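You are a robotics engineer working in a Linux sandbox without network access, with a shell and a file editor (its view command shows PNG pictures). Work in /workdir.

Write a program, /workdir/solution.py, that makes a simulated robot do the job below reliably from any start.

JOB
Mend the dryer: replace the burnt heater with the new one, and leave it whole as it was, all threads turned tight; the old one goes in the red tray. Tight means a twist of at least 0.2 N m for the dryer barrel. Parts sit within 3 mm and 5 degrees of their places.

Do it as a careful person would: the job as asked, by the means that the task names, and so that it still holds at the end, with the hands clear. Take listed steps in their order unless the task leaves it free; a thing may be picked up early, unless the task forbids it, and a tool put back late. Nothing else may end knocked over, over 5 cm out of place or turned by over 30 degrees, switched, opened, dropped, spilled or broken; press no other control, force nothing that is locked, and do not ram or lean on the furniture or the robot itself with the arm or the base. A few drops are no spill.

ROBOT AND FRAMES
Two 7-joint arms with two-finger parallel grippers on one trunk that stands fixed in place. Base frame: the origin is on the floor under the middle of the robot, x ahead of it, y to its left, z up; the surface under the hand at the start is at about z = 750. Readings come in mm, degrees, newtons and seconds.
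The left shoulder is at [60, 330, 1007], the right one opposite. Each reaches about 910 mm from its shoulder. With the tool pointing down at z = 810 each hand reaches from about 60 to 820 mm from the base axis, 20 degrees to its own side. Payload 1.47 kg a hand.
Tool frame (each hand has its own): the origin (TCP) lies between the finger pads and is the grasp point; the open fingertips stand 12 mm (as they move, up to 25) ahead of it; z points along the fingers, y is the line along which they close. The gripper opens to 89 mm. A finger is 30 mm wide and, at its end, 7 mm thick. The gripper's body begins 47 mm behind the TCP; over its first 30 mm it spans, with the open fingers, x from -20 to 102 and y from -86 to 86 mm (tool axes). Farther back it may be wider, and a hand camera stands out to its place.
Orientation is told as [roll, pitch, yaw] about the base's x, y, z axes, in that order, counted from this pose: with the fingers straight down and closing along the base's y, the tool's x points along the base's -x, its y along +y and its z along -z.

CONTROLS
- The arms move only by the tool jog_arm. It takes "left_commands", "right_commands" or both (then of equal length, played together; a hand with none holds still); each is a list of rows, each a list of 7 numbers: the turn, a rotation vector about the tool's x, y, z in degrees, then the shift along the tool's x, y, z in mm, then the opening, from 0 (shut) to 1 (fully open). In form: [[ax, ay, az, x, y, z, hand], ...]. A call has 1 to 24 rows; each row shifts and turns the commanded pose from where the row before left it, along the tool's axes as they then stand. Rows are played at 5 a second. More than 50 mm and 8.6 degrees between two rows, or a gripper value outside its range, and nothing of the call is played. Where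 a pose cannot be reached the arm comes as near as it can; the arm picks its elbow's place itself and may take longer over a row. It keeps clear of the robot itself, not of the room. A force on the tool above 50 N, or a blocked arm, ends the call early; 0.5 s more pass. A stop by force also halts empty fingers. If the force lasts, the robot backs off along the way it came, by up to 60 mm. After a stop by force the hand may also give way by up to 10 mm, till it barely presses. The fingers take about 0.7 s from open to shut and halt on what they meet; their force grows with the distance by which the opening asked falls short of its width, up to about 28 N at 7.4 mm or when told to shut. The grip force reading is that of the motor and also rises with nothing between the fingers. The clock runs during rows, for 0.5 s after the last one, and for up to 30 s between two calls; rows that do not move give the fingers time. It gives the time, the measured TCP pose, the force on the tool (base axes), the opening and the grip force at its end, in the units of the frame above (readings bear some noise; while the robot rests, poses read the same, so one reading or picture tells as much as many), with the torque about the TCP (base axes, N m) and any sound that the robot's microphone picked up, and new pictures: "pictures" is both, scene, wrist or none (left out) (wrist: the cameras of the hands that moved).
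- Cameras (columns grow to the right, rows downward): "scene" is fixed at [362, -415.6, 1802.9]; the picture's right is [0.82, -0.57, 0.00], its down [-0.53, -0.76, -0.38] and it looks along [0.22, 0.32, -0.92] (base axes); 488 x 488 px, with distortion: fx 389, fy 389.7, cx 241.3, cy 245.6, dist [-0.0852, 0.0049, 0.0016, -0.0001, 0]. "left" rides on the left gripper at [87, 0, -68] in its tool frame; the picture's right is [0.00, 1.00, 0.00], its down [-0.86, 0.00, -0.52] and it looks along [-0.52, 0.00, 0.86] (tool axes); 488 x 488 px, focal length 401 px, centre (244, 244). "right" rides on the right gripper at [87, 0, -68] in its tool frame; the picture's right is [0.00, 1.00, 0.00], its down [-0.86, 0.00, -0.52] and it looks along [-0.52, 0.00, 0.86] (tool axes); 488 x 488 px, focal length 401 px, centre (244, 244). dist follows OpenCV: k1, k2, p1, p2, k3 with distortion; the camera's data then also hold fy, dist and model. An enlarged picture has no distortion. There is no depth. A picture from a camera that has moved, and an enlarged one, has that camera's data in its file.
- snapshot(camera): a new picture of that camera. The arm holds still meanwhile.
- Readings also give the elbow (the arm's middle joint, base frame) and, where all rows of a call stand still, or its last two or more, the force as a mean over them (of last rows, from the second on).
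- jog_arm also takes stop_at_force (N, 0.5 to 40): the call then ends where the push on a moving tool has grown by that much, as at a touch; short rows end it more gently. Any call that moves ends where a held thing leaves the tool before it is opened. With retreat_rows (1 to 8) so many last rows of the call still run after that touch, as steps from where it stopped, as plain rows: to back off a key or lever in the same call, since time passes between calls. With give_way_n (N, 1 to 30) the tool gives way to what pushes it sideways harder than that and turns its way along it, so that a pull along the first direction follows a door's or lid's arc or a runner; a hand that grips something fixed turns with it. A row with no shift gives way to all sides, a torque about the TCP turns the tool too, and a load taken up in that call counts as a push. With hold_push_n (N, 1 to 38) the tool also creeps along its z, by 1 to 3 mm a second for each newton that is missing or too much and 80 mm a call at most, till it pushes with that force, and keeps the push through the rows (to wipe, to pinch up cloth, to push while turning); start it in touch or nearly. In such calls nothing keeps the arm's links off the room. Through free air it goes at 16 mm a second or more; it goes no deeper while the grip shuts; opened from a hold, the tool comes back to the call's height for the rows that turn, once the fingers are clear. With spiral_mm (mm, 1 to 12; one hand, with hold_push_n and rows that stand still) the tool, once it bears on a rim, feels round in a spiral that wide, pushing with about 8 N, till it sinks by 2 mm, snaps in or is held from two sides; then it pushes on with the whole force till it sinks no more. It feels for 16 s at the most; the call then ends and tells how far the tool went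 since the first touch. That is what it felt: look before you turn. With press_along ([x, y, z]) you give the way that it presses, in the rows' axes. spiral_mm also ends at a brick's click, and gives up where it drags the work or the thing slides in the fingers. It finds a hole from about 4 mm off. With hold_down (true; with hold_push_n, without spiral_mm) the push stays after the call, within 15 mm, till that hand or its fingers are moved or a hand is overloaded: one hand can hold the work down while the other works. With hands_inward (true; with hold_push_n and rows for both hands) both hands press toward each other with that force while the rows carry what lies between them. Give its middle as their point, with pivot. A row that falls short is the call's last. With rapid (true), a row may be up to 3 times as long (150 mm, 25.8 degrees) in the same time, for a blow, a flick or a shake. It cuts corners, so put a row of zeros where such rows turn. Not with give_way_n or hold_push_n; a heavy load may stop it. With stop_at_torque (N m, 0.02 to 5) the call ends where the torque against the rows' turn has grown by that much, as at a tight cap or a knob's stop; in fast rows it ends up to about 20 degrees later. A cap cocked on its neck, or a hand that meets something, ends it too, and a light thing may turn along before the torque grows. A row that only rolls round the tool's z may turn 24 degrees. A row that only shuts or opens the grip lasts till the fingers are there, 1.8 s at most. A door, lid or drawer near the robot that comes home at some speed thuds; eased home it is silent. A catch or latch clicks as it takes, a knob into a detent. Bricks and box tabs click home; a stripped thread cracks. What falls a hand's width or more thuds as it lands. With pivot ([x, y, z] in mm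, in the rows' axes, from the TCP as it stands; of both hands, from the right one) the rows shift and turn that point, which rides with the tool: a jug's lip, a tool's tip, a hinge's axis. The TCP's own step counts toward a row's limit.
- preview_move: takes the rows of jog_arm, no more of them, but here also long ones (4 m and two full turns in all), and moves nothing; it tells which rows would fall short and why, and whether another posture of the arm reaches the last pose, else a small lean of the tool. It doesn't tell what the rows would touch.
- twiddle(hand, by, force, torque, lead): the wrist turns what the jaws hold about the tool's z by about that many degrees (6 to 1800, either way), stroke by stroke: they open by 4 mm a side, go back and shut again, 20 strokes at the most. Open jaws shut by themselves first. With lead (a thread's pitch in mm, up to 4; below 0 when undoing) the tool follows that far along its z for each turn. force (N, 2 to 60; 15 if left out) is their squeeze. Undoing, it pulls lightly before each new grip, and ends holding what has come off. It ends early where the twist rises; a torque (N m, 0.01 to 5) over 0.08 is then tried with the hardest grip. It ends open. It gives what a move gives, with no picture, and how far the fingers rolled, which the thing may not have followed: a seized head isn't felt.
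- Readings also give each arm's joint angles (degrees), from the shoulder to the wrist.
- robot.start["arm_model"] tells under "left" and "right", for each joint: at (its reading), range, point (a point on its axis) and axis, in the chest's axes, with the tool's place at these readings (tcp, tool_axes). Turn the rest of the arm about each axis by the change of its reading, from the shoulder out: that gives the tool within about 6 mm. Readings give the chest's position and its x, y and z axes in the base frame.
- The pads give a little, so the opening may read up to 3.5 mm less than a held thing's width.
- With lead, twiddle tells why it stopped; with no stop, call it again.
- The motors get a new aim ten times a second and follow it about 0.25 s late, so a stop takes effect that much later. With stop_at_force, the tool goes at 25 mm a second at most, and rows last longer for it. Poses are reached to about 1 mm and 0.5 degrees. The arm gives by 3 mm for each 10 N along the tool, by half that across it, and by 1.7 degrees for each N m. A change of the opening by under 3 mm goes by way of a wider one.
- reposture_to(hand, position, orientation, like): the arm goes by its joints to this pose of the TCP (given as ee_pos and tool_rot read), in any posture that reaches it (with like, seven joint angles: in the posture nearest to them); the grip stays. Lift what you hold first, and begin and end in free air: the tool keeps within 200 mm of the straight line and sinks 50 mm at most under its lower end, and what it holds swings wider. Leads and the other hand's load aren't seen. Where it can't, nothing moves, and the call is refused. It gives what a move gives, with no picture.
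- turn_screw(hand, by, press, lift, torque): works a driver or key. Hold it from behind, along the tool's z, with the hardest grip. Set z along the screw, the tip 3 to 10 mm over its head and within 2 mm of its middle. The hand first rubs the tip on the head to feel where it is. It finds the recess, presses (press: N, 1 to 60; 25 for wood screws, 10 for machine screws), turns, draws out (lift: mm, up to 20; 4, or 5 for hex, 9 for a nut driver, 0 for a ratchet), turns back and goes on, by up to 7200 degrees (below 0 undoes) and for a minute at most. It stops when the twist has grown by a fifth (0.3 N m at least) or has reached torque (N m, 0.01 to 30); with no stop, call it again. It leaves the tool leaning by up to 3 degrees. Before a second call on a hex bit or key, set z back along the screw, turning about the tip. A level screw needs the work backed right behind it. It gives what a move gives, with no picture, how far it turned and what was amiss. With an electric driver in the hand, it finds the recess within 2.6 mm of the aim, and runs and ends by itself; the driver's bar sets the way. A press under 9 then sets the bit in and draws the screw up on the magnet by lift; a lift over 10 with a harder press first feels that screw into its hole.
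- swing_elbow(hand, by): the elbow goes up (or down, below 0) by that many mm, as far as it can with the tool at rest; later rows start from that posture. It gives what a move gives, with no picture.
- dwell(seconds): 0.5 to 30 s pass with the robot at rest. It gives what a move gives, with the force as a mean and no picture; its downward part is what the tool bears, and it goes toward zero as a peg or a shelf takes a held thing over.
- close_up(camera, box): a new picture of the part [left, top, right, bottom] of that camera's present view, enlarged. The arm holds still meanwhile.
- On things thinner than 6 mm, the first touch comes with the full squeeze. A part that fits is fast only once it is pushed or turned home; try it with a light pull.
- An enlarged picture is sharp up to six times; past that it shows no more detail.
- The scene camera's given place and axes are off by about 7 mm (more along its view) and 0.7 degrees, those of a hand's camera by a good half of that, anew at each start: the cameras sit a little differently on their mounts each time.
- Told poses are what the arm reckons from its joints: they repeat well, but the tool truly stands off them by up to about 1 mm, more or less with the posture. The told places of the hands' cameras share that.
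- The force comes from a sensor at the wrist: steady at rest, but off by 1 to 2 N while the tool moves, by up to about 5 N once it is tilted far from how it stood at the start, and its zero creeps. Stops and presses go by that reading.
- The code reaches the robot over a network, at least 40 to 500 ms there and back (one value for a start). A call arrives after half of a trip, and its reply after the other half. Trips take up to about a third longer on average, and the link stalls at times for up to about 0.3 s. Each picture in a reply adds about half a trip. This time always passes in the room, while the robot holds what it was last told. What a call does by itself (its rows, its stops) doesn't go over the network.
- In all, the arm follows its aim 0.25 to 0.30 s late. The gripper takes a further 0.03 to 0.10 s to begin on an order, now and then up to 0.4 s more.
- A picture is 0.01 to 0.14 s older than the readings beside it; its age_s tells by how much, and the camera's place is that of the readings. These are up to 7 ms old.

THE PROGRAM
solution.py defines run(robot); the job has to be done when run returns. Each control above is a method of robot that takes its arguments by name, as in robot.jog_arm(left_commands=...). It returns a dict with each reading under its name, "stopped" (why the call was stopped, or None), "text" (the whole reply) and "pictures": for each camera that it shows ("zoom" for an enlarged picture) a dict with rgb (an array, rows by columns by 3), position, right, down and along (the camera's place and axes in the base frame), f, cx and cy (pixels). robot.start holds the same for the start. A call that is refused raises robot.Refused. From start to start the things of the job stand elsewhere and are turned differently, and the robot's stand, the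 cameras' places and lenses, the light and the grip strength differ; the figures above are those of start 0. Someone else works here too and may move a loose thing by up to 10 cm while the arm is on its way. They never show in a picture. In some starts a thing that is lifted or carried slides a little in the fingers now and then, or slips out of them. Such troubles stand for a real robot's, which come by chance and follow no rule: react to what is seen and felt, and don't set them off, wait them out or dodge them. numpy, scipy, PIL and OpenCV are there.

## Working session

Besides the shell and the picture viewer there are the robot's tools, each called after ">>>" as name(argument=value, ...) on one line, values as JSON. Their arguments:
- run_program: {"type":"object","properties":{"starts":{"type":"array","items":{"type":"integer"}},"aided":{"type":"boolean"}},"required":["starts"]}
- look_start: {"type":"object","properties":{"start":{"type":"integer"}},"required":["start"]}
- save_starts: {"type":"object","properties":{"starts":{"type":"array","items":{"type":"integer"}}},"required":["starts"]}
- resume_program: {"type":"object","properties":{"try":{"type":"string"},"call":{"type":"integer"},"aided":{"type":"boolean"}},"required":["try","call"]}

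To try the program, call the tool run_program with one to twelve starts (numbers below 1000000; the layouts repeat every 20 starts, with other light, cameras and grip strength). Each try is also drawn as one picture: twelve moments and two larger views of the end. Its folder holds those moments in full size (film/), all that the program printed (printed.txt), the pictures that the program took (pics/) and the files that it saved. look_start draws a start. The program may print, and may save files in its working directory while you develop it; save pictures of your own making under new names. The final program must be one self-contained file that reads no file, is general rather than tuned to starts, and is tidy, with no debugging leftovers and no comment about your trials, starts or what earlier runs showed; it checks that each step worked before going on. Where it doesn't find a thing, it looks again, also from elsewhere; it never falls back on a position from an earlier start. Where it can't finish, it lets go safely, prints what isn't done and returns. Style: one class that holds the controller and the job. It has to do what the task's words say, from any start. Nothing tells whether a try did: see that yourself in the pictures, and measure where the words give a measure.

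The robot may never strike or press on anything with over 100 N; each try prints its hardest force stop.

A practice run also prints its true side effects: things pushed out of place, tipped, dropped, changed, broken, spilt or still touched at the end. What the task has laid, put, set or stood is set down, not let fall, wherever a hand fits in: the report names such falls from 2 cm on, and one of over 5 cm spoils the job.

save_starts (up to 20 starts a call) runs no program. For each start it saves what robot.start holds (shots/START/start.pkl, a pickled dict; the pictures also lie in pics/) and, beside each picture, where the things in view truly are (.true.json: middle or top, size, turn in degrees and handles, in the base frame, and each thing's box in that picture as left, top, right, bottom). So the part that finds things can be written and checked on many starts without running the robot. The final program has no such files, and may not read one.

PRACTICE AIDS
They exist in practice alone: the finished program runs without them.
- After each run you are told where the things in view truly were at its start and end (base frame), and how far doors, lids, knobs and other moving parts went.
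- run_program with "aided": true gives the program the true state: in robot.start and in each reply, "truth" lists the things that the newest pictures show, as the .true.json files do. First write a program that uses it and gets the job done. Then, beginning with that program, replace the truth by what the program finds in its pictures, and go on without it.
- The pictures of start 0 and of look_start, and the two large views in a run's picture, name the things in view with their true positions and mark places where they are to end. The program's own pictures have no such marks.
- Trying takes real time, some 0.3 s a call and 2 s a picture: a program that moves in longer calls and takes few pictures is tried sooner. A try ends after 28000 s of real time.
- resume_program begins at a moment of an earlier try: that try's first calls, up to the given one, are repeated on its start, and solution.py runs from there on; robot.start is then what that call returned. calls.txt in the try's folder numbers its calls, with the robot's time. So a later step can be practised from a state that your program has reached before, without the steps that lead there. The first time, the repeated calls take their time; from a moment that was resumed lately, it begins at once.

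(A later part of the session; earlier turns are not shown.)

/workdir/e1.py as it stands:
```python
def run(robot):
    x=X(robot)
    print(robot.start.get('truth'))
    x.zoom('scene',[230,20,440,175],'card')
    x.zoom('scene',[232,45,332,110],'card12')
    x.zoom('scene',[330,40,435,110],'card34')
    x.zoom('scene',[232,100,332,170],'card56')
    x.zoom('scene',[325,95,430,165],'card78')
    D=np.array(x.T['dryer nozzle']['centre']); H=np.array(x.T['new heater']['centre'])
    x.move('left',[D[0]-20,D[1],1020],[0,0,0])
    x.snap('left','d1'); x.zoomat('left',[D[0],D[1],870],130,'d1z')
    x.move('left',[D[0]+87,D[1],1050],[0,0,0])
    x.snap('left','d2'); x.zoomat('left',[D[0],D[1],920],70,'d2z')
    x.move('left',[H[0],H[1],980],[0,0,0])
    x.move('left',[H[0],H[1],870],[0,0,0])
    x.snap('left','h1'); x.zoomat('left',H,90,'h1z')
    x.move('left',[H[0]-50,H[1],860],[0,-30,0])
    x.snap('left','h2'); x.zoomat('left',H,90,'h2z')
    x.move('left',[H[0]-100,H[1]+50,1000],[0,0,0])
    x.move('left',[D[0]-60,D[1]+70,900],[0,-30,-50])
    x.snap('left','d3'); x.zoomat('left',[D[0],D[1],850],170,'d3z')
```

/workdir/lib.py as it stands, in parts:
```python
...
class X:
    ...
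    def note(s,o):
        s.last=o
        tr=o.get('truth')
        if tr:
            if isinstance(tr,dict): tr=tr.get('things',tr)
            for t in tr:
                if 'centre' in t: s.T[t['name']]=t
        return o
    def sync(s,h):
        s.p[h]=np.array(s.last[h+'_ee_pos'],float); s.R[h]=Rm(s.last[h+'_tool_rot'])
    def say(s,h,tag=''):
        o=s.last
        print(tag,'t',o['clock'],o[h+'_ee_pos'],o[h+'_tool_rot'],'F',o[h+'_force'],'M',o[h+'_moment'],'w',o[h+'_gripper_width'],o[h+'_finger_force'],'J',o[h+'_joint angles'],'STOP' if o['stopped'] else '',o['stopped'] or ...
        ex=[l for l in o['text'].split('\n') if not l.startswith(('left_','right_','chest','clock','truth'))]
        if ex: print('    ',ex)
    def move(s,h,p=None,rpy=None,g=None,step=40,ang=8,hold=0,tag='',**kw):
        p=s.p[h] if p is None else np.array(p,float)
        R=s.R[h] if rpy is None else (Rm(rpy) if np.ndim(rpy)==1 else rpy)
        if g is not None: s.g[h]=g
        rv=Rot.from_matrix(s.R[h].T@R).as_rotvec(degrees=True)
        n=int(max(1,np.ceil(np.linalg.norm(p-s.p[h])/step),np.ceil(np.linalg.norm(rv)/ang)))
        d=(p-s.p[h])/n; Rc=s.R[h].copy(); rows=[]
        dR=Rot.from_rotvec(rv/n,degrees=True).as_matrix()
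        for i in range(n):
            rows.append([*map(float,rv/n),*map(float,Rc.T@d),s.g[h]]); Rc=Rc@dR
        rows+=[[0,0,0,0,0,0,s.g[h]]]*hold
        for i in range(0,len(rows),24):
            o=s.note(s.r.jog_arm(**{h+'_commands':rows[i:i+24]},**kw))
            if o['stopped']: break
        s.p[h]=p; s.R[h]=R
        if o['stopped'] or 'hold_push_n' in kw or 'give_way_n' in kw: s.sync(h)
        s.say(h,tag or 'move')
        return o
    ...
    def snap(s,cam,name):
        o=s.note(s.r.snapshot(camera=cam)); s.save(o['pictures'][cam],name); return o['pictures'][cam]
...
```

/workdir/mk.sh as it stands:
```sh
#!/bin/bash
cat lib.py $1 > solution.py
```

```bash
cd /workdir; sed -i 's/^        s.last=o$/        s.last={**s.last,**o}/' lib.py; ./mk.sh e1.py; ls runs/002_start3; cat runs/002_start3/calls.txt; cd runs/002_start3; python3 -c "
import cv2,numpy as np
I=[cv2.resize(cv2.imread(n+'.png'),(900,600)) for n in ['card12','card34','card56','card78']]
print(cv2.imread('card12.png').shape)
cv2.imwrite('/workdir/v.png',np.vstack([np.hstack(I[:2]),np.hstack(I[2:])]))"
```

```text
calls.txt
card.pkl
card.png
card12.pkl
card12.png
card34.pkl
card34.png
card56.pkl
card56.png
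card78.pkl
card78.png
d1.pkl
d1.png
film
film.png
pics
printed.txt
solution.py
1 0.1 s close_up
2 0.1 s close_up
3 0.2 s close_up
4 0.3 s close_up
5 0.4 s close_up
6 2.7 s jog_arm
7 2.7 s snapshot
(488, 488, 3)
```

View /workdir/v.png

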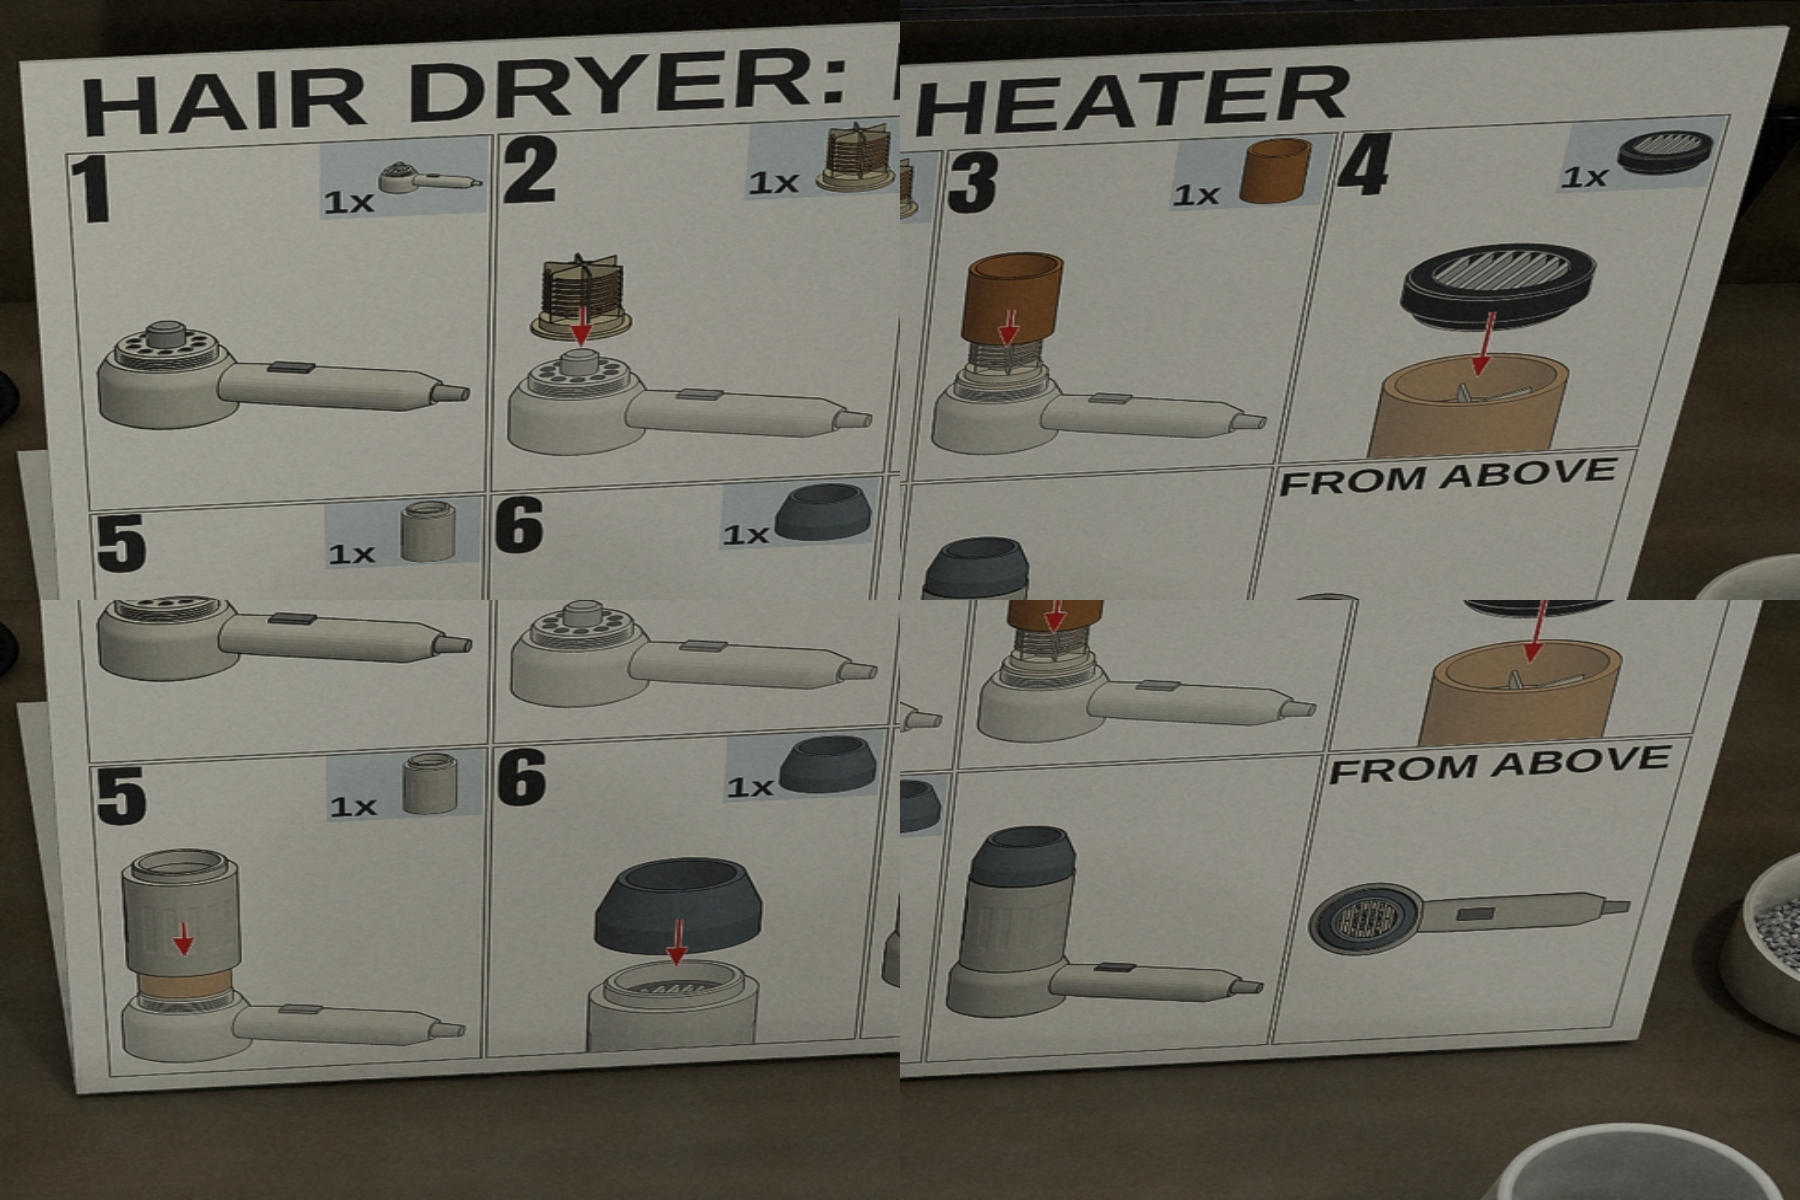

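>>> run_program(starts=[3], aided=true)

```text
start 3: the program ran to its end; ended at 15 s after 22 calls; force stops 0; side effects: none; picture: runs/003_start3/film.png
truly, at the start (base frame, mm): new heater middle [686.0, 120.0, 774.0], turned 115.0 degrees; front grille middle [580.0, -35.0, 874.0], turned -90.0 degrees; dryer barrel middle [580.0, -35.0, 849.0], turned -90.0 degrees; dryer nozzle middle [580.0, -35.0, 903.0], turned -90.0 degrees; red tray top [652.0, -310.0, 754.0], turned -91.0 degrees; heater board middle [590.0, 178.0, 754.0], turned -96.0 degrees; spare dryer body middle [580.0, -94.0, 793.0], turned -90.0 degrees
truly, at the end (base frame, mm): new heater middle [686.0, 120.0, 774.0], turned 115.0 degrees; front grille middle [580.0, -35.0, 874.0], turned -90.0 degrees; dryer barrel middle [580.0, -35.0, 849.0], turned -90.0 degrees; dryer nozzle middle [580.0, -35.0, 903.0], turned -90.0 degrees; red tray top [652.0, -310.0, 754.0], turned -91.0 degrees; spare dryer body middle [580.0, -94.0, 793.0], turned -90.0 degrees; dryer jig middle [580.0, -80.0, 775.0], turned -90.0 degrees; heater board middle [590.0, 178.0, 754.0], turned -96.0 degrees; spray bottle middle [815.0, -86.0, 853.0], turned -165.0 degrees; red cloth middle [832.0, 19.0, 761.0], its own corners [[775.0, -36.0, 756.0], [759.0, -24.0, 757.0], [894.0, -21.0, 759.0], [908.0, -14.0, 756.0]], 43% lying open; red tray middle [652.0, -310.0, 765.0], turned -91.0 degrees; middle desk drawer middle [620.0, -252.0, 628.0], slid to 0.0 (shut 0.0, open 350.0); tray middle [860.0, -17.0, 759.0], turned -93.0 degrees
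truly, parts that move: kettle switch turns from 0 (shut) to 14 (open) degrees: 0 at the start, 0 to 0 on the way, 0 at the end; kettle lid turns from 0 (shut) to 80 (open) degrees: -0 at the start, -0 to -0 on the way, -0 at the end; spray trigger turns from 0 (shut) to 20 (open) degrees: -0 at the start, -0 to -0 on the way, -0 at the end; left desk drawer slides from 0 (shut) to 350 (open) mm: 0 at the start, 0 to 0 on the way, 0 at the end; middle desk drawer slides from 0 (shut) to 350 (open) mm: 0 at the start, 0 to 0 on the way, 0 at the end
ille', 'centre': [580.0, -35.0, 874.0], 'size': [47.0, 47.0, 16.0], 'yaw': -90.0, 'tilt': 0, 'foot_top_z': [866.0, 882.0]}, {'name': 'dryer barrel', 'centre': [580.0, -35.0, 849.0], 'size': [57.0, 56.0, 90.0], 'yaw': -90.0, 'tilt': 0, 'foot_top_z': [804.0, 894.0]}, {'name': 'dryer nozzle', 'centre': [580.0, -35.0, 903.0], 'size': [56.0, 55.0, 34.0], 'yaw': -90.0, 'tilt': 0, 'foot_top_z': [886.0, 920.0]}, {'name': 'red tray', 'top': [652.0, -310.0, 754.0], 'size': [134.0, 104.0], 'yaw': -91.0}, {'name': 'heater board', 'centre': [590.0, 178.0, 754.0], 'size': [110.0, 110.0, 8.0], 'yaw': -96.0, 'tilt': 0, 'foot_top_z': [750.0, 758.0]}, {'name': 'spare dryer body', 'centre': [580.0, -94.0, 793.0], 'size': [183.0, 66.0, 70.0], 'yaw': -90.0, 'tilt': 0, 'foot_top_z': [758.0, 828.0]}]
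move t 2.7 [561.1, -35.5, 1020.8] [0.1, 0.1, 0.2] F [0.2, 0.1, 0.2] M [-0.01, 0.02, -0.01] w 88.8 0.0 J [42.4, 31.1, -9.7, 65.9, 4.9, 83.5, -146.3]  
     ["left joints allow a turn about the tool's z of: [30.0, -340.0]"]
move t 3.9 [614.6, -34.8, 1034.7] [0.0, -0.1, 0.2] F [-0.5, 0.4, -0.5] M [-0.04, -0.07, -0.02] w 88.8 0.0 J [35.4, 53.1, -8.2, 26.2, 6.6, 100.8, -148.1]  
     ['left hand out of reach, approached as far as the arm can: row 2 (row 2: the arm is stretched; short by 18.0 mm and 0.0 degrees)', "left joints allow a turn about the tool's z of: [30.0, -330.0]"]
move t 6.0 [633.1, 120.4, 964.4] [0.0, 0.1, 0.1] F [-0.4, 0.2, -0.3] M [-0.02, -0.05, 0.0] w 88.8 0.2 J [25.4, 28.3, -7.2, 79.4, 3.6, 72.6, -161.9]  
     ["left joints allow a turn about the tool's z of: [10.0, -360.0]"]
move t 7.2 [633.2, 120.2, 854.6] [0.0, 0.1, 0.1] F [-0.2, 0.3, -0.3] M [-0.04, -0.03, 0.0] w 88.8 0.1 J [26.1, 33.7, -7.6, 89.4, 5.1, 57.3, -162.9]  
     ["left joints allow a turn about the tool's z of: [20.0, -360.0]"]
move t 8.8 [583.7, 120.1, 845.2] [-0.2, -30.0, -0.1] F [0.0, 0.3, -0.2] M [-0.03, -0.01, -0.02] w 88.8 0.1 J [51.9, 18.5, -30.6, 130.0, -22.9, 6.8, -133.1]  
     ["left joints allow a turn about the tool's z of: [60.0, -360.0]"]
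move t 10.3 [533.6, 170.5, 984.7] [-0.2, -0.3, -0.2] F [0.2, 0.2, -0.1] M [-0.01, 0.03, -0.01] w 88.8 0.1 J [36.0, 5.1, -18.1, 108.3, 1.9, 66.5, -163.0]  
     ["left joints allow a turn about the tool's z of: [10.0, -340.0]"]
move t 14.5 [467.4, 34.7, 884.5] [0.2, -30.1, -50.1] F [-0.1, 0.2, 0.0] M [-0.03, -0.01, 0.01] w 88.8 0.1 J [-55.5, 46.4, 88.5, 136.6, -77.7, 32.4, -144.2]  
     ["left joints allow a turn about the tool's z of: [30.0, -360.0]"]
```

```bash
cd /workdir; cat > mo.py <<'E'
import cv2,numpy as np,sys,glob,os
d=sys.argv[1]; cols=int(sys.argv[2]); names=sys.argv[3:]
S=int(os.environ.get('S',488)); G=float(os.environ.get('G',0.75))
fs=[]
for n in names:
    f=sorted(glob.glob(os.path.join(d,n if n.endswith('.png') else n+'.png')))
    fs+=f
I=[]
for f in fs:
    im=cv2.resize(cv2.imread(f),(S,S),interpolation=cv2.INTER_CUBIC if S>488 else cv2.INTER_AREA)
    im=(255*(im/255.)**G).astype(np.uint8)
    cv2.putText(im,os.path.basename(f)[:-4],(4,14),0,0.5,(0,255,255),1); I.append(im)
while len(I)%cols: I.append(np.zeros((S,S,3),np.uint8))
cv2.imwrite('/workdir/v.png',np.vstack([np.hstack(I[i:i+cols]) for i in range(0,len(I),cols)]))
E
python3 mo.py runs/003_start3 4 d1 d1z d2z d3z h1 h1z h2 h2z
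```

```text
(no output)
```

View /workdir/v.png

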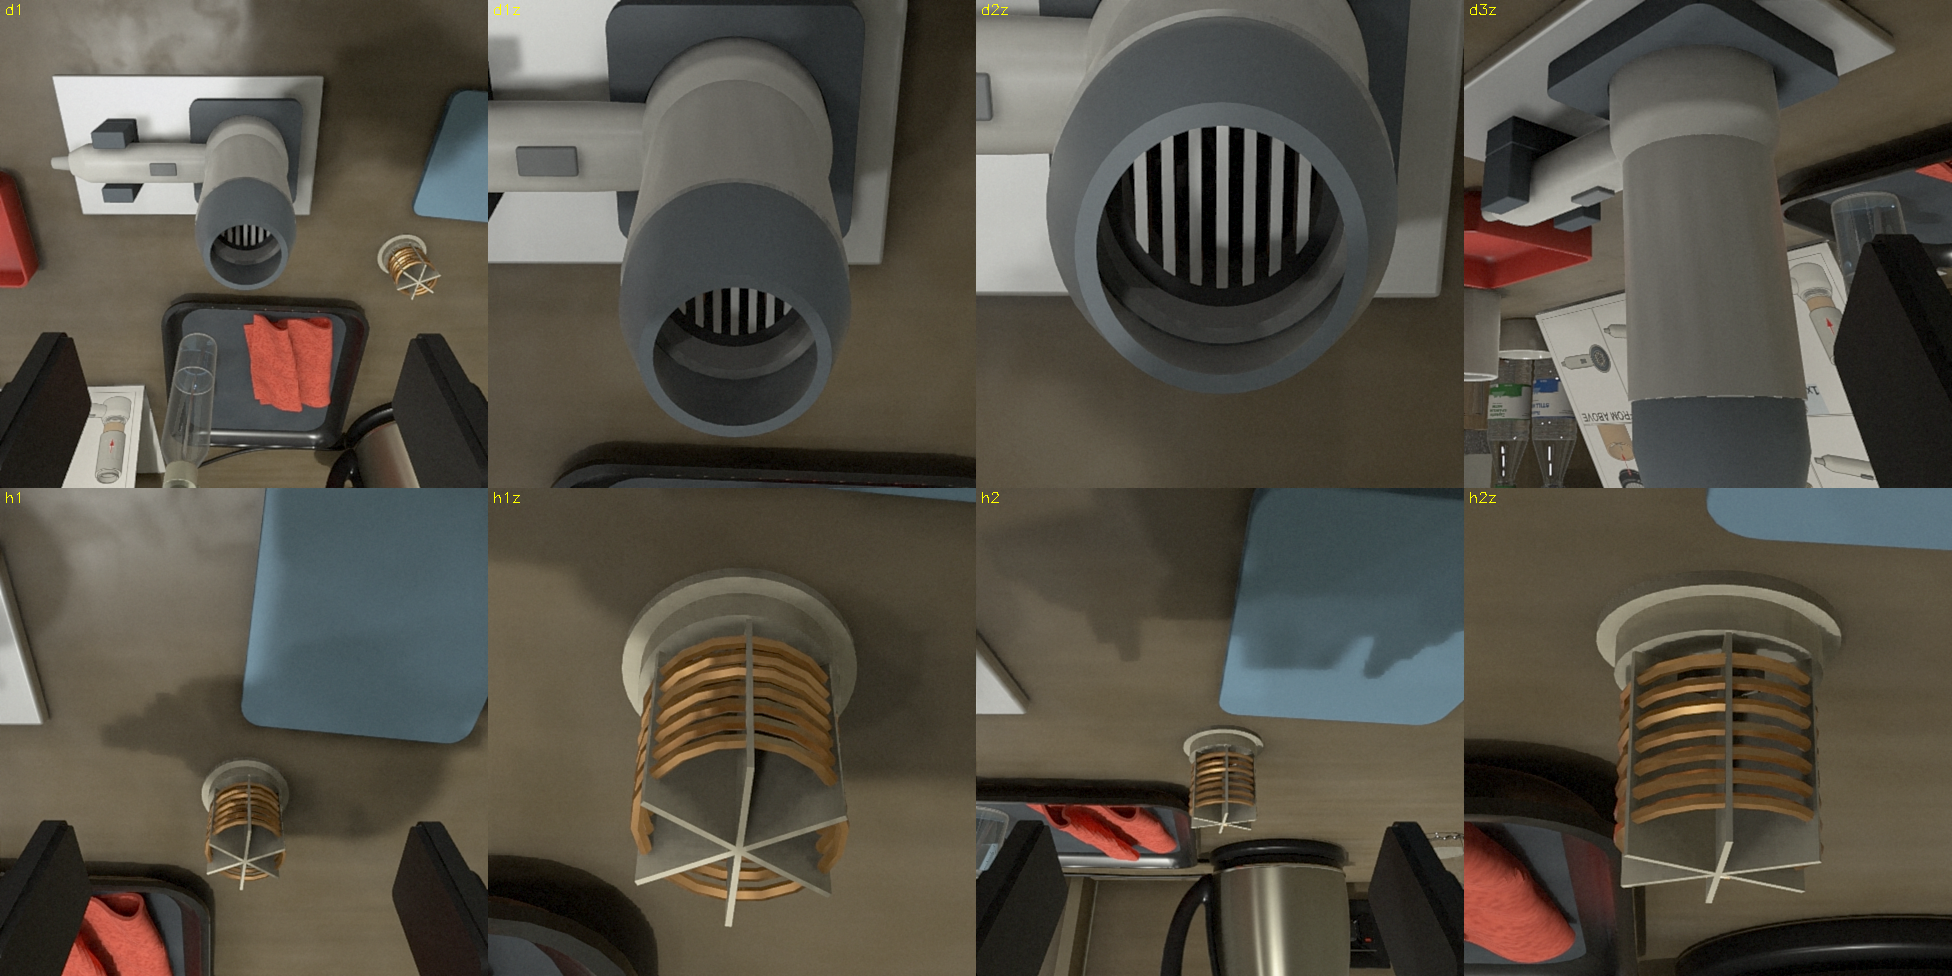

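```bash
cd /workdir; python3 - <<'E'
s=open('lib.py').read()
s=s.replace("if o['stopped'] or 'hold_push_n' in kw or","if o['stopped'] or 'out of reach' in o['text'] or 'hold_push_n' in kw or")
s+='''    def grip(s,h,g,hold=0):
        s.g[h]=g; s.note(s.r.jog_arm(**{h+'_commands':[[0,0,0,0,0,0,g]]*(1+hold)})); s.say(h,'grip')
    def tw(s,h,**kw):
        o=s.note(s.r.twiddle(hand=h,**kw)); s.sync(h); s.say(h,'twiddle %s'%kw); return o
    def tr(s,*names,cam='scene'):
        if cam: s.note(s.r.snapshot(camera=cam))
        for t in s.last['truth']:
            if 'centre' in t and any(n in t['name'] for n in names): print('      ',t['name'],t['centre'],t['size'],'yaw',t['yaw'],'tilt',t['tilt'],t['foot_top_z'])
'''
open('lib.py','w').write(s)
E
cat > e2.py <<'E'
def run(robot):
    x=X(robot)
    D=np.array(x.T['dryer nozzle']['centre']); H=np.array(x.T['new heater']['centre'])
    h='right'
    x.move('left',[D[0]-100,D[1]+200,1000],[0,0,0])
    x.move('left',[D[0]-10,D[1]+190,900],[0,0,0])
    x.move('left',[D[0]-10,D[1]+190,900],[-45,0,0])
    x.move(h,[D[0],D[1],980],[0,0,0])
    x.move(h,[D[0],D[1],878],[0,0,0],stop_at_force=10)
    x.snap(h,'a0')
    x.grip(h,0)
    x.snap(h,'a1'); x.snap('left','l1')
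    x.tw(h,by=-180,force=40,lead=-2)
    x.tr('barrel','nozzle',cam=h)
    x.tw(h,by=-360,force=30,lead=-2)
    x.tr('barrel','nozzle',cam=h)
    x.tw(h,by=-360,force=30,lead=-2)
    x.tr('barrel','nozzle',cam=h)
    x.snap(h,'a2'); x.snap('left','l2')
E
./mk.sh e2.py
```

```text
(no output)
```

>>> run_program(starts=[0], aided=true)

```text
start 0: the program ran to its end; ended at 137 s after 17 calls; force stops 0; side effects: none; picture: runs/004_start0/film.png
truly, at the start (base frame, mm): new heater middle [507.0, 184.0, 779.0], turned -28.0 degrees; front grille middle [480.0, 15.0, 874.0], turned -90.0 degrees; dryer barrel middle [480.0, 15.0, 849.0], turned -90.0 degrees; dryer nozzle middle [480.0, 15.0, 903.0], turned -90.0 degrees; red tray top [551.0, -240.0, 754.0], turned -97.0 degrees; spare dryer body middle [480.0, -44.0, 793.0], turned -90.0 degrees; dryer jig middle [480.0, -30.0, 775.0], turned -90.0 degrees; red tray middle [551.0, -240.0, 765.0], turned -97.0 degrees; heater board middle [552.0, 246.0, 754.0], turned -99.0 degrees; spray trigger middle [736.0, -30.0, 917.0], turned to -0.0 degrees (shut 0.0, open 20.0)
truly, at the end (base frame, mm): new heater middle [507.0, 184.0, 779.0], turned -28.0 degrees; dryer barrel middle [479.0, 14.0, 854.0], turned 87.0 degrees; dryer nozzle middle [479.0, 14.0, 908.0], turned 87.0 degrees; red tray top [551.0, -240.0, 754.0], turned -97.0 degrees; spare dryer body middle [480.0, -44.0, 793.0], turned -89.0 degrees; dryer jig middle [480.0, -30.0, 775.0], turned -90.0 degrees; heater board middle [552.0, 246.0, 754.0], turned -99.0 degrees; spray bottle middle [715.0, -36.0, 853.0], turned -165.0 degrees; red cloth middle [732.0, 69.0, 761.0], its own corners [[675.0, 14.0, 756.0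], [659.0, 26.0, 757.0], [794.0, 29.0, 759.0], [808.0, 36.0, 756.0]], 43% lying open; red tray middle [551.0, -240.0, 765.0], turned -97.0 degrees; tray middle [760.0, 33.0, 759.0], turned -93.0 degrees; middle desk drawer middle [520.0, -202.0, 628.0], slid to 0.0 (shut 0.0, open 350.0); left desk drawer middle [520.0, 428.0, 628.0], slid to 0.0 (shut 0.0, open 350.0); glass middle [805.0, 394.0, 800.0], turned -70.0 degrees; kettle lid middle [884.0, 236.0, 942.0], turned to -0.0 degrees (shut 0.0, open 80.0); kettle switch middle [878.0, 134.0, 947.0], turned to 0.0 degrees (shut 0.0, open 14.0)
truly, parts that move: spray trigger turns from 0 (shut) to 20 (open) degrees: -0 at the start, -0 to -0 on the way, -0 at the end; left desk drawer slides from 0 (shut) to 350 (open) mm: 0 at the start, 0 to 0 on the way, 0 at the end; kettle lid turns from 0 (shut) to 80 (open) degrees: -0 at the start, -0 to -0 on the way, -0 at the end; kettle switch turns from 0 (shut) to 14 (open) degrees: 0 at the start, 0 to 0 on the way, 0 at the end; middle desk drawer slides from 0 (shut) to 350 (open) mm: 0 at the start, 0 to 0 on the way, 0 at the end
.7, -25.3, 136.5, -12.8, 71.4, -148.3]  
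     ["left joints allow a turn about the tool's z of: [90.0, -360.0]"]
move t 3.4 [470.0, 205.4, 900.5] [0.1, 0.2, 0.0] F [0.4, 0.1, 0.0] M [-0.02, 0.06, 0.01] w 88.7 0.1 J [52.4, -3.4, -35.2, 131.7, -2.5, 51.3, -161.1]  
     ["left joints allow a turn about the tool's z of: [10.0, -330.0]"]
move t 5.7 [469.8, 204.4, 900.2] [-45.0, -0.2, -0.2] F [0.0, 0.1, -0.8] M [-0.14, 0.01, 0.0] w 88.7 0.1 J [90.2, -47.5, -88.3, 139.5, -3.9, 40.6, -175.5]  
     ["left joints allow a turn about the tool's z of: [40.0, -360.0]"]
move t 8.7 [479.5, 14.8, 980.7] [0.1, 0.1, 0.0] F [0.2, 0.0, 0.0] M [0.0, 0.03, 0.0] w 88.7 0.1 J [57.4, 14.4, -20.4, 97.6, 5.5, 69.0, -144.3]  
     ["right joints allow a turn about the tool's z of: [350.0, -30.0]"]
move t 13.8 [479.1, 14.4, 878.8] [0.1, 0.1, -0.1] F [0.1, 0.1, -0.2] M [-0.03, 0.01, 0.02] w 88.7 0.1 J [58.1, 20.3, -20.7, 107.3, 8.9, 54.1, -146.6]  
     ["right joints allow a turn about the tool's z of: [350.0, -30.0]"]
grip t 17.9 [479.1, 14.8, 879.2] [0.0, 0.1, -0.1] F [-0.4, 0.0, 2.2] M [-0.08, 0.02, 0.0] w 56.8 28.1 J [58.1, 20.3, -20.7, 107.1, 8.7, 54.2, -146.5]  
     ["right joints allow a turn about the tool's z of: [350.0, -30.0]"]
twiddle {'by': -180, 'force': 40, 'lead': -2} t 58.4 [478.9, 13.8, 881.1] [0.5, 0.0, -120.6] F [-0.2, -0.1, -0.2] M [0.03, -0.02, 0.01] w 71.2 0.2 J [57.5, 19.7, -19.9, 107.6, 7.6, 53.9, -25.2]  
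     ['fingers rolled: -180.0', 'strokes: 4']
       dryer barrel [479.0, 15.0, 850.0] [57.0, 56.0, 90.0] yaw 88.0 tilt 0 [805.0, 895.0]
       dryer nozzle [479.0, 15.0, 904.0] [56.0, 55.0, 34.0] yaw 88.0 tilt 0 [887.0, 921.0]
twiddle {'by': -360, 'force': 30, 'lead': -2} t 96.6 [478.4, 14.3, 884.1] [1.1, 0.0, -120.2] F [0.0, -0.1, 0.3] M [0.01, 0.0, 0.02] w 70.4 0.0 J [41.8, 18.3, -2.2, 107.6, -0.4, 53.7, -19.9]  
     ['fingers rolled: -360.0', 'strokes: 4']
       dryer barrel [479.0, 15.0, 852.0] [57.0, 56.0, 90.0] yaw 87.0 tilt 0 [807.0, 897.0]
       dryer nozzle [479.0, 15.0, 906.0] [56.0, 55.0, 34.0] yaw 87.0 tilt 0 [889.0, 923.0]
twiddle {'by': -360, 'force': 30, 'lead': -2} t 134.7 [478.0, 14.3, 888.2] [1.5, 0.5, -120.1] F [-0.1, 0.3, -0.2] M [-0.04, -0.02, 0.01] w 70.4 0.0 J [33.1, 17.6, 7.5, 108.2, -4.4, 53.4, -17.0]  
     ['fingers rolled: -360.0', 'strokes: 4']
       dryer barrel [479.0, 14.0, 854.0] [57.0, 56.0, 90.0] yaw 87.0 tilt 0 [809.0, 899.0]
       dryer nozzle [479.0, 14.0, 908.0] [56.0, 55.0, 34.0] yaw 87.0 tilt 0 [891.0, 925.0]
```

```bash
cd /workdir; python3 mo.py runs/004_start0 3 a0 a1 a2 l1 l2
```

```text
(no output)
```

View /workdir/v.png

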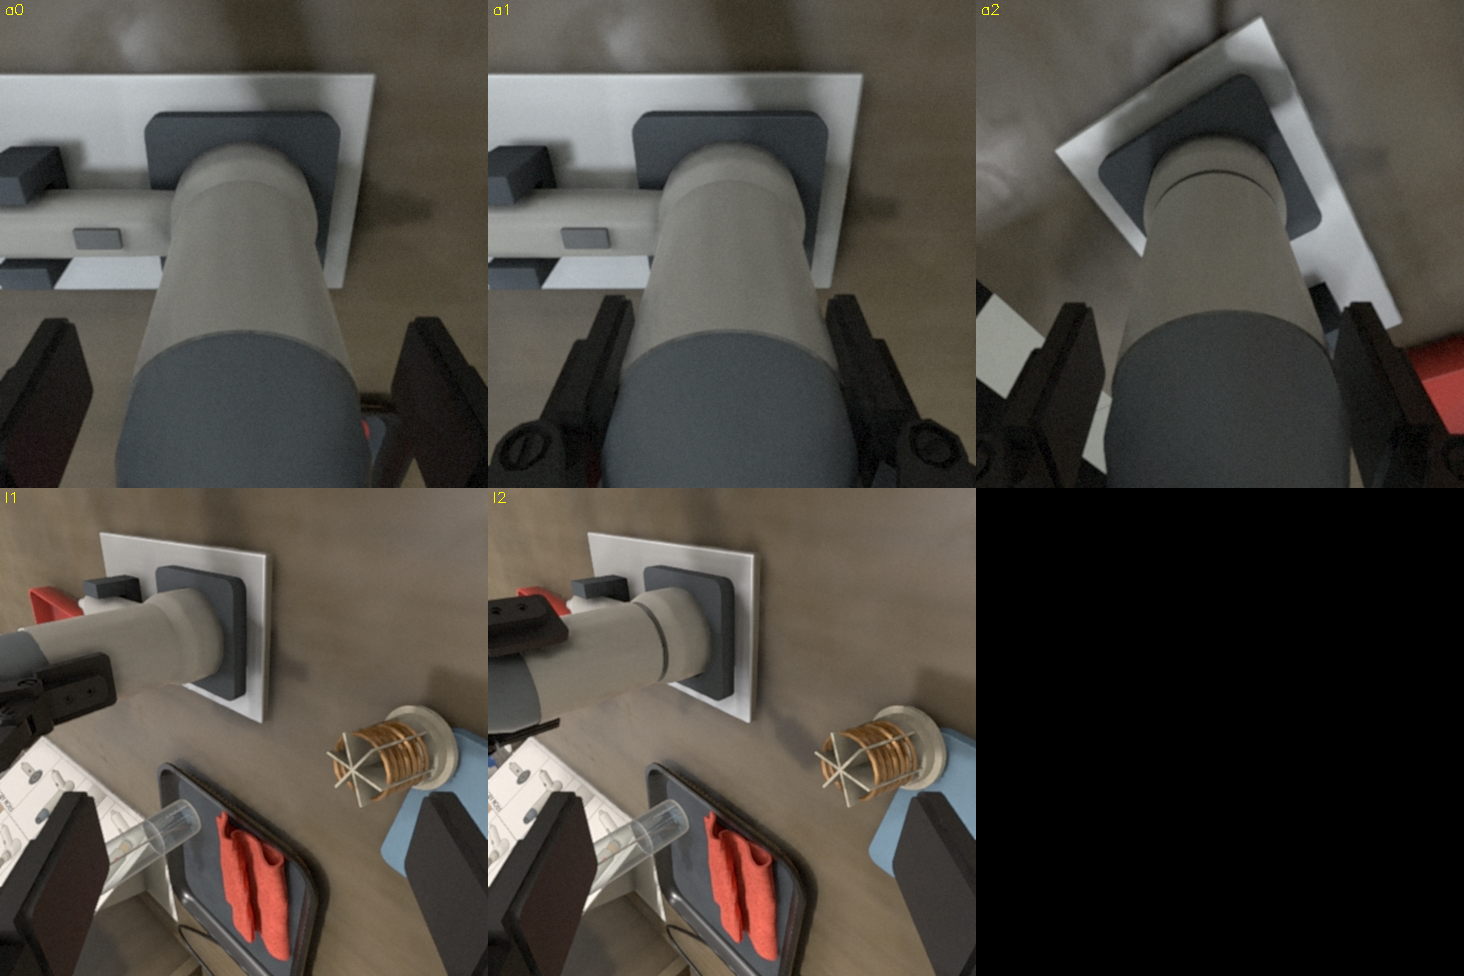

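View /workdir/runs/004_start0/film.png

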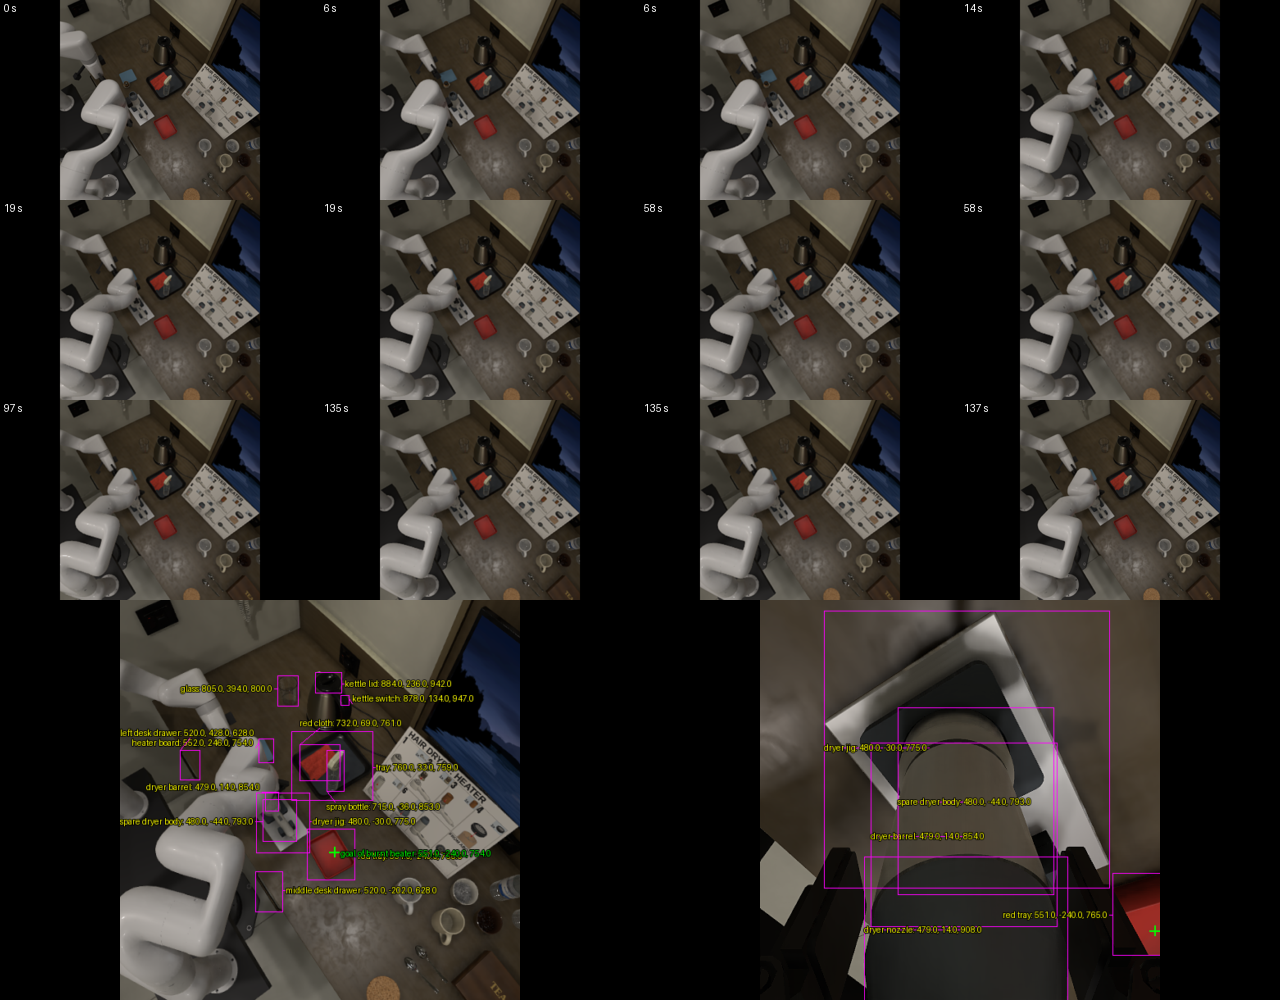

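```bash
cd /workdir; cat > e3.py <<'E'
def run(robot):
    x=X(robot); h='right'
    x.note(robot.jog_arm(right_commands=[[0,0,0,0,0,0,.85]],pictures='both'))
    x.sync(h);x.sync('left'); x.g[h]=.85
    D=np.array([480,15.])
    x.move(h,[D[0],D[1],884],[0,0,-120])
    x.move(h,[D[0],D[1],884],[0,0,0])
    for k in range(8):
        x.grip(h,0)
        x.move(h,x.p[h]+[0,0,4],stop_at_force=6,hold=2,tag='pull')
        x.tr('barrel','body',cam=h)
        if not x.last['stopped'] and x.last[h+'_force'][2]>-3: break
        x.move(h,[D[0],D[1],884+k*.25])
        x.move(h,x.p[h]+[0,0,.25],[0,0,45])
        x.grip(h,.85)
        x.move(h,None,[0,0,0])
    x.snap('left','l2')
    x.move(h,x.p[h]+[0,0,30],step=10,hold=2)
    x.snap('left','l3');x.tr('barrel','body',cam=h)
    x.move(h,x.p[h]+[0,0,70],step=10,hold=2)
    x.snap('left','l4');x.tr('barrel','body','grille','shield',cam='left')
    x.snap(h,'r4')
E
./mk.sh e3.py; tail -3 runs/004_start0/calls.txt
```

```text
15 135.2 s snapshot
16 136.0 s snapshot
17 136.7 s snapshot
```

>>> resume_program(try="runs/004_start0", call=14, aided=true)

```text
start 0: the program ran to its end; ended at 215 s after 49 calls; force stops 0; side effects: hd barrel is still touched; picture: runs/005_start0/film.png
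truly, at the start (base frame, mm): new heater middle [507.0, 184.0, 779.0], turned -28.0 degrees; front grille middle [480.0, 15.0, 874.0], turned -90.0 degrees; dryer barrel middle [480.0, 15.0, 849.0], turned -90.0 degrees; dryer nozzle middle [480.0, 15.0, 903.0], turned -90.0 degrees; red tray top [551.0, -240.0, 754.0], turned -97.0 degrees; spare dryer body middle [480.0, -44.0, 793.0], turned -90.0 degrees; dryer jig middle [480.0, -30.0, 775.0], turned -90.0 degrees; red tray middle [551.0, -240.0, 765.0], turned -97.0 degrees; heater board middle [552.0, 246.0, 754.0], turned -99.0 degrees; spray trigger middle [736.0, -30.0, 917.0], turned to -0.0 degrees (shut 0.0, open 20.0)
truly, at the end (base frame, mm): new heater middle [507.0, 184.0, 779.0], turned -28.0 degrees; heat shield middle [480.0, 16.0, 844.0], turned -90.0 degrees; front grille middle [480.0, 16.0, 874.0], turned -90.0 degrees; dryer barrel middle [480.0, 16.0, 960.0], turned -49.0 degrees; dryer nozzle middle [480.0, 16.0, 1014.0], turned -49.0 degrees; burnt heater middle [480.0, 16.0, 838.0], turned -90.0 degrees; red tray top [551.0, -240.0, 754.0], turned -97.0 degrees; heater board middle [552.0, 246.0, 754.0], turned -99.0 degrees; spare dryer body middle [480.0, -43.0, 793.0], turned -90.0 degrees; dryer jig middle [480.0, -30.0, 775.0], turned -90.0 degrees; spray bottle middle [715.0, -36.0, 853.0], turned -165.0 degrees; red cloth middle [732.0, 69.0, 761.0], its own corners [[675.0, 14.0, 756.0], [659.0, 26.0, 757.0], [794.0, 29.0, 759.0], [808.0, 36.0, 756.0]], 43% lying open; red tray middle [551.0, -240.0, 765.0], turned -97.0 degrees; left desk drawer middle [520.0, 428.0, 628.0], slid to 0.0 (shut 0.0, open 350.0); tray middle [760.0, 33.0, 759.0], turned -93.0 degrees;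 glass middle [805.0, 394.0, 800.0], turned -70.0 degrees
truly, parts that move: spray trigger turns from 0 (shut) to 20 (open) degrees: -0 at the start, -0 to -0 on the way, -0 at the end; left desk drawer slides from 0 (shut) to 350 (open) mm: 0 at the start, 0 to 0 on the way, 0 at the end; kettle lid turns from 0 (shut) to 80 (open) degrees: -0 at the start, -0 to -0 on the way, -0 at the end; kettle switch turns from 0 (shut) to 14 (open) degrees: 0 at the start, 0 to 0 on the way, 0 at the end; middle desk drawer slides from 0 (shut) to 350 (open) mm: 0 at the start, 0 to 0 on the way, 0 at the end
01, 0.0, 0.02] w 56.8 27.7 J [13.8, 21.4, 28.7, 106.2, -12.3, 55.6, -132.3]  
     ["right joints allow a turn about the tool's z of: [320.0, -70.0]"]
move t 196.9 [479.9, 16.0, 884.5] [-0.3, 0.1, 44.9] F [0.2, 0.2, 0.0] M [-0.01, 0.02, 0.02] w 56.8 27.6 J [9.5, 22.2, 33.7, 106.3, -15.1, 55.9, -175.1]  
     ["right joints allow a turn about the tool's z of: [360.0, 0.0]"]
grip t 198.4 [479.9, 16.0, 884.5] [-0.3, 0.1, 45.0] F [-0.2, 0.1, 0.6] M [-0.02, -0.03, 0.01] w 76.0 0.0 J [9.5, 22.3, 33.8, 106.3, -15.1, 55.9, -175.1]  
     ["right joints allow a turn about the tool's z of: [360.0, 0.0]"]
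move t 200.7 [479.8, 15.7, 884.6] [-0.1, -0.1, 0.0] F [0.6, -0.1, 0.0] M [0.02, 0.09, 0.01] w 76.0 0.0 J [15.1, 20.9, 27.2, 106.6, -11.6, 55.2, -132.6]  
     ["right joints allow a turn about the tool's z of: [320.0, -70.0]"]
grip t 202.9 [479.7, 15.6, 883.8] [-0.1, -0.1, -0.1] F [-0.1, -0.3, 0.2] M [0.03, -0.01, 0.02] w 55.9 28.1 J [15.0, 20.9, 27.2, 106.7, -11.6, 55.1, -132.5]  
     ["right joints allow a turn about the tool's z of: [320.0, -70.0]"]
pull t 204.5 [480.0, 15.3, 887.7] [-0.1, -0.1, -0.1] F [0.2, -0.2, -0.7] M [0.02, 0.02, 0.02] w 55.9 28.0 J [15.0, 20.6, 27.3, 106.4, -11.4, 55.6, -132.6]  
     ["right joints allow a turn about the tool's z of: [320.0, -70.0]"]
       dryer barrel [480.0, 16.0, 859.0] [57.0, 56.0, 90.0] yaw -49.0 tilt 0 [814.0, 904.0]
       spare dryer body [480.0, -43.0, 793.0] [183.0, 66.0, 70.0] yaw -90.0 tilt 0 [758.0, 828.0]
move t 207.9 [480.0, 15.6, 917.9] [-0.1, -0.1, -0.1] F [0.1, 0.0, -0.7] M [0.0, 0.02, 0.01] w 55.9 28.1 J [14.5, 18.5, 28.0, 104.0, -10.0, 59.9, -133.6]  
     ["right joints allow a turn about the tool's z of: [320.0, -70.0]"]
       dryer barrel [480.0, 16.0, 889.0] [57.0, 56.0, 90.0] yaw -49.0 tilt 0 [844.0, 934.0]
       spare dryer body [480.0, -43.0, 793.0] [183.0, 66.0, 70.0] yaw -90.0 tilt 0 [758.0, 828.0]
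move t 212.2 [480.0, 15.8, 988.2] [0.0, -0.1, 0.0] F [-0.3, -0.2, -0.9] M [0.04, -0.05, 0.01] w 55.9 27.6 J [14.0, 15.2, 29.0, 96.4, -7.9, 70.3, -135.1]  
     ["right joints allow a turn about the tool's z of: [320.0, -40.0]"]
       heat shield [480.0, 16.0, 844.0] [47.0, 47.0, 55.0] yaw -90.0 tilt 0 [817.0, 872.0]
       front grille [480.0, 16.0, 874.0] [47.0, 47.0, 16.0] yaw -90.0 tilt 0 [866.0, 882.0]
       dryer barrel [480.0, 16.0, 960.0] [57.0, 56.0, 90.0] yaw -49.0 tilt 0 [915.0, 1005.0]
       spare dryer body [480.0, -43.0, 793.0] [183.0, 66.0, 70.0] yaw -90.0 tilt 0 [758.0, 828.0]
```

```bash
cd /workdir; sed -i "s/        if ex: print('    ',ex)/        ex=[l for l in ex if 'allow a turn' not in l]\n        if ex: print('    ',ex)/; s/if not l.startswith(('left_','right_','chest','clock','truth'))/if not l.startswith(('left_','right_','chest','clock','truth'))/" lib.py;  grep -v "allow a turn" runs/005_start0/printed.txt | cut -c1-150| grep -v "^move\|^grip"; tail -4 runs/005_start0/calls.txt; python3 mo.py runs/005_start0 4 l2 l3 l4 r4
```

```text
pull t 145.6 [479.5, 15.2, 886.6] [-0.1, -0.2, 0.0] F [0.3, -0.1, -4.4] M [0.08, -0.05, 0.01] w 56.8 27.8 J [16.4, 20.3, 25.7, 106.7, -10.8, 55.2, -13
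       dryer barrel [479.0, 15.0, 856.0] [57.0, 56.0, 90.0] yaw 87.0 tilt 1 [811.0, 902.0]
       spare dryer body [480.0, -44.0, 796.0] [183.0, 66.0, 70.0] yaw -89.0 tilt 1 [760.0, 832.0]
pull t 157.5 [479.6, 15.5, 886.8] [-0.1, -0.1, -0.1] F [0.1, -0.4, -4.3] M [0.13, -0.04, 0.01] w 55.9 27.4 J [15.7, 20.5, 26.6, 106.5, -11.1, 55.5, -1
       dryer barrel [479.0, 16.0, 857.0] [57.0, 56.0, 90.0] yaw 132.0 tilt 0 [812.0, 902.0]
       spare dryer body [480.0, -43.0, 796.0] [183.0, 66.0, 70.0] yaw -89.0 tilt 0 [761.0, 831.0]
pull t 169.3 [479.9, 15.6, 886.4] [-0.2, -0.1, 0.2] F [-0.2, -0.2, -4.2] M [0.04, 0.04, 0.0] w 55.9 28.2 J [15.1, 20.8, 27.3, 106.3, -11.7, 55.7, -132
       dryer barrel [479.0, 16.0, 857.0] [57.0, 56.0, 90.0] yaw 177.0 tilt 0 [812.0, 902.0]
       spare dryer body [480.0, -43.0, 795.0] [183.0, 66.0, 70.0] yaw -89.0 tilt 0 [760.0, 831.0]
pull t 181.2 [480.2, 15.4, 886.7] [-0.1, -0.2, 0.0] F [0.0, -0.5, -4.5] M [0.01, 0.01, 0.02] w 56.8 27.8 J [14.3, 20.8, 28.0, 106.4, -11.9, 55.6, -132
       dryer barrel [480.0, 16.0, 857.0] [57.0, 56.0, 90.0] yaw -138.0 tilt 0 [812.0, 902.0]
       spare dryer body [480.0, -43.0, 795.0] [183.0, 66.0, 70.0] yaw -89.0 tilt 0 [760.0, 830.0]
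pull t 192.8 [480.4, 15.3, 886.8] [0.0, 0.1, 0.2] F [0.0, 0.2, -4.7] M [0.03, 0.0, 0.01] w 56.8 28.1 J [13.6, 21.1, 28.8, 106.2, -12.0, 55.8, -132.6] 
       dryer barrel [480.0, 16.0, 858.0] [57.0, 56.0, 90.0] yaw -93.0 tilt 0 [813.0, 903.0]
       spare dryer body [480.0, -43.0, 796.0] [183.0, 66.0, 70.0] yaw -90.0 tilt 0 [760.0, 831.0]
pull t 204.5 [480.0, 15.3, 887.7] [-0.1, -0.1, -0.1] F [0.2, -0.2, -0.7] M [0.02, 0.02, 0.02] w 55.9 28.0 J [15.0, 20.6, 27.3, 106.4, -11.4, 55.6, -13
       dryer barrel [480.0, 16.0, 859.0] [57.0, 56.0, 90.0] yaw -49.0 tilt 0 [814.0, 904.0]
       spare dryer body [480.0, -43.0, 793.0] [183.0, 66.0, 70.0] yaw -90.0 tilt 0 [758.0, 828.0]
       dryer barrel [480.0, 16.0, 889.0] [57.0, 56.0, 90.0] yaw -49.0 tilt 0 [844.0, 934.0]
       spare dryer body [480.0, -43.0, 793.0] [183.0, 66.0, 70.0] yaw -90.0 tilt 0 [758.0, 828.0]
       heat shield [480.0, 16.0, 844.0] [47.0, 47.0, 55.0] yaw -90.0 tilt 0 [817.0, 872.0]
       front grille [480.0, 16.0, 874.0] [47.0, 47.0, 16.0] yaw -90.0 tilt 0 [866.0, 882.0]
       dryer barrel [480.0, 16.0, 960.0] [57.0, 56.0, 90.0] yaw -49.0 tilt 0 [915.0, 1005.0]
       spare dryer body [480.0, -43.0, 793.0] [183.0, 66.0, 70.0] yaw -90.0 tilt 0 [758.0, 828.0]
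60 212.2 s jog_arm
61 212.7 s snapshot
62 213.3 s snapshot
63 214.0 s snapshot
```

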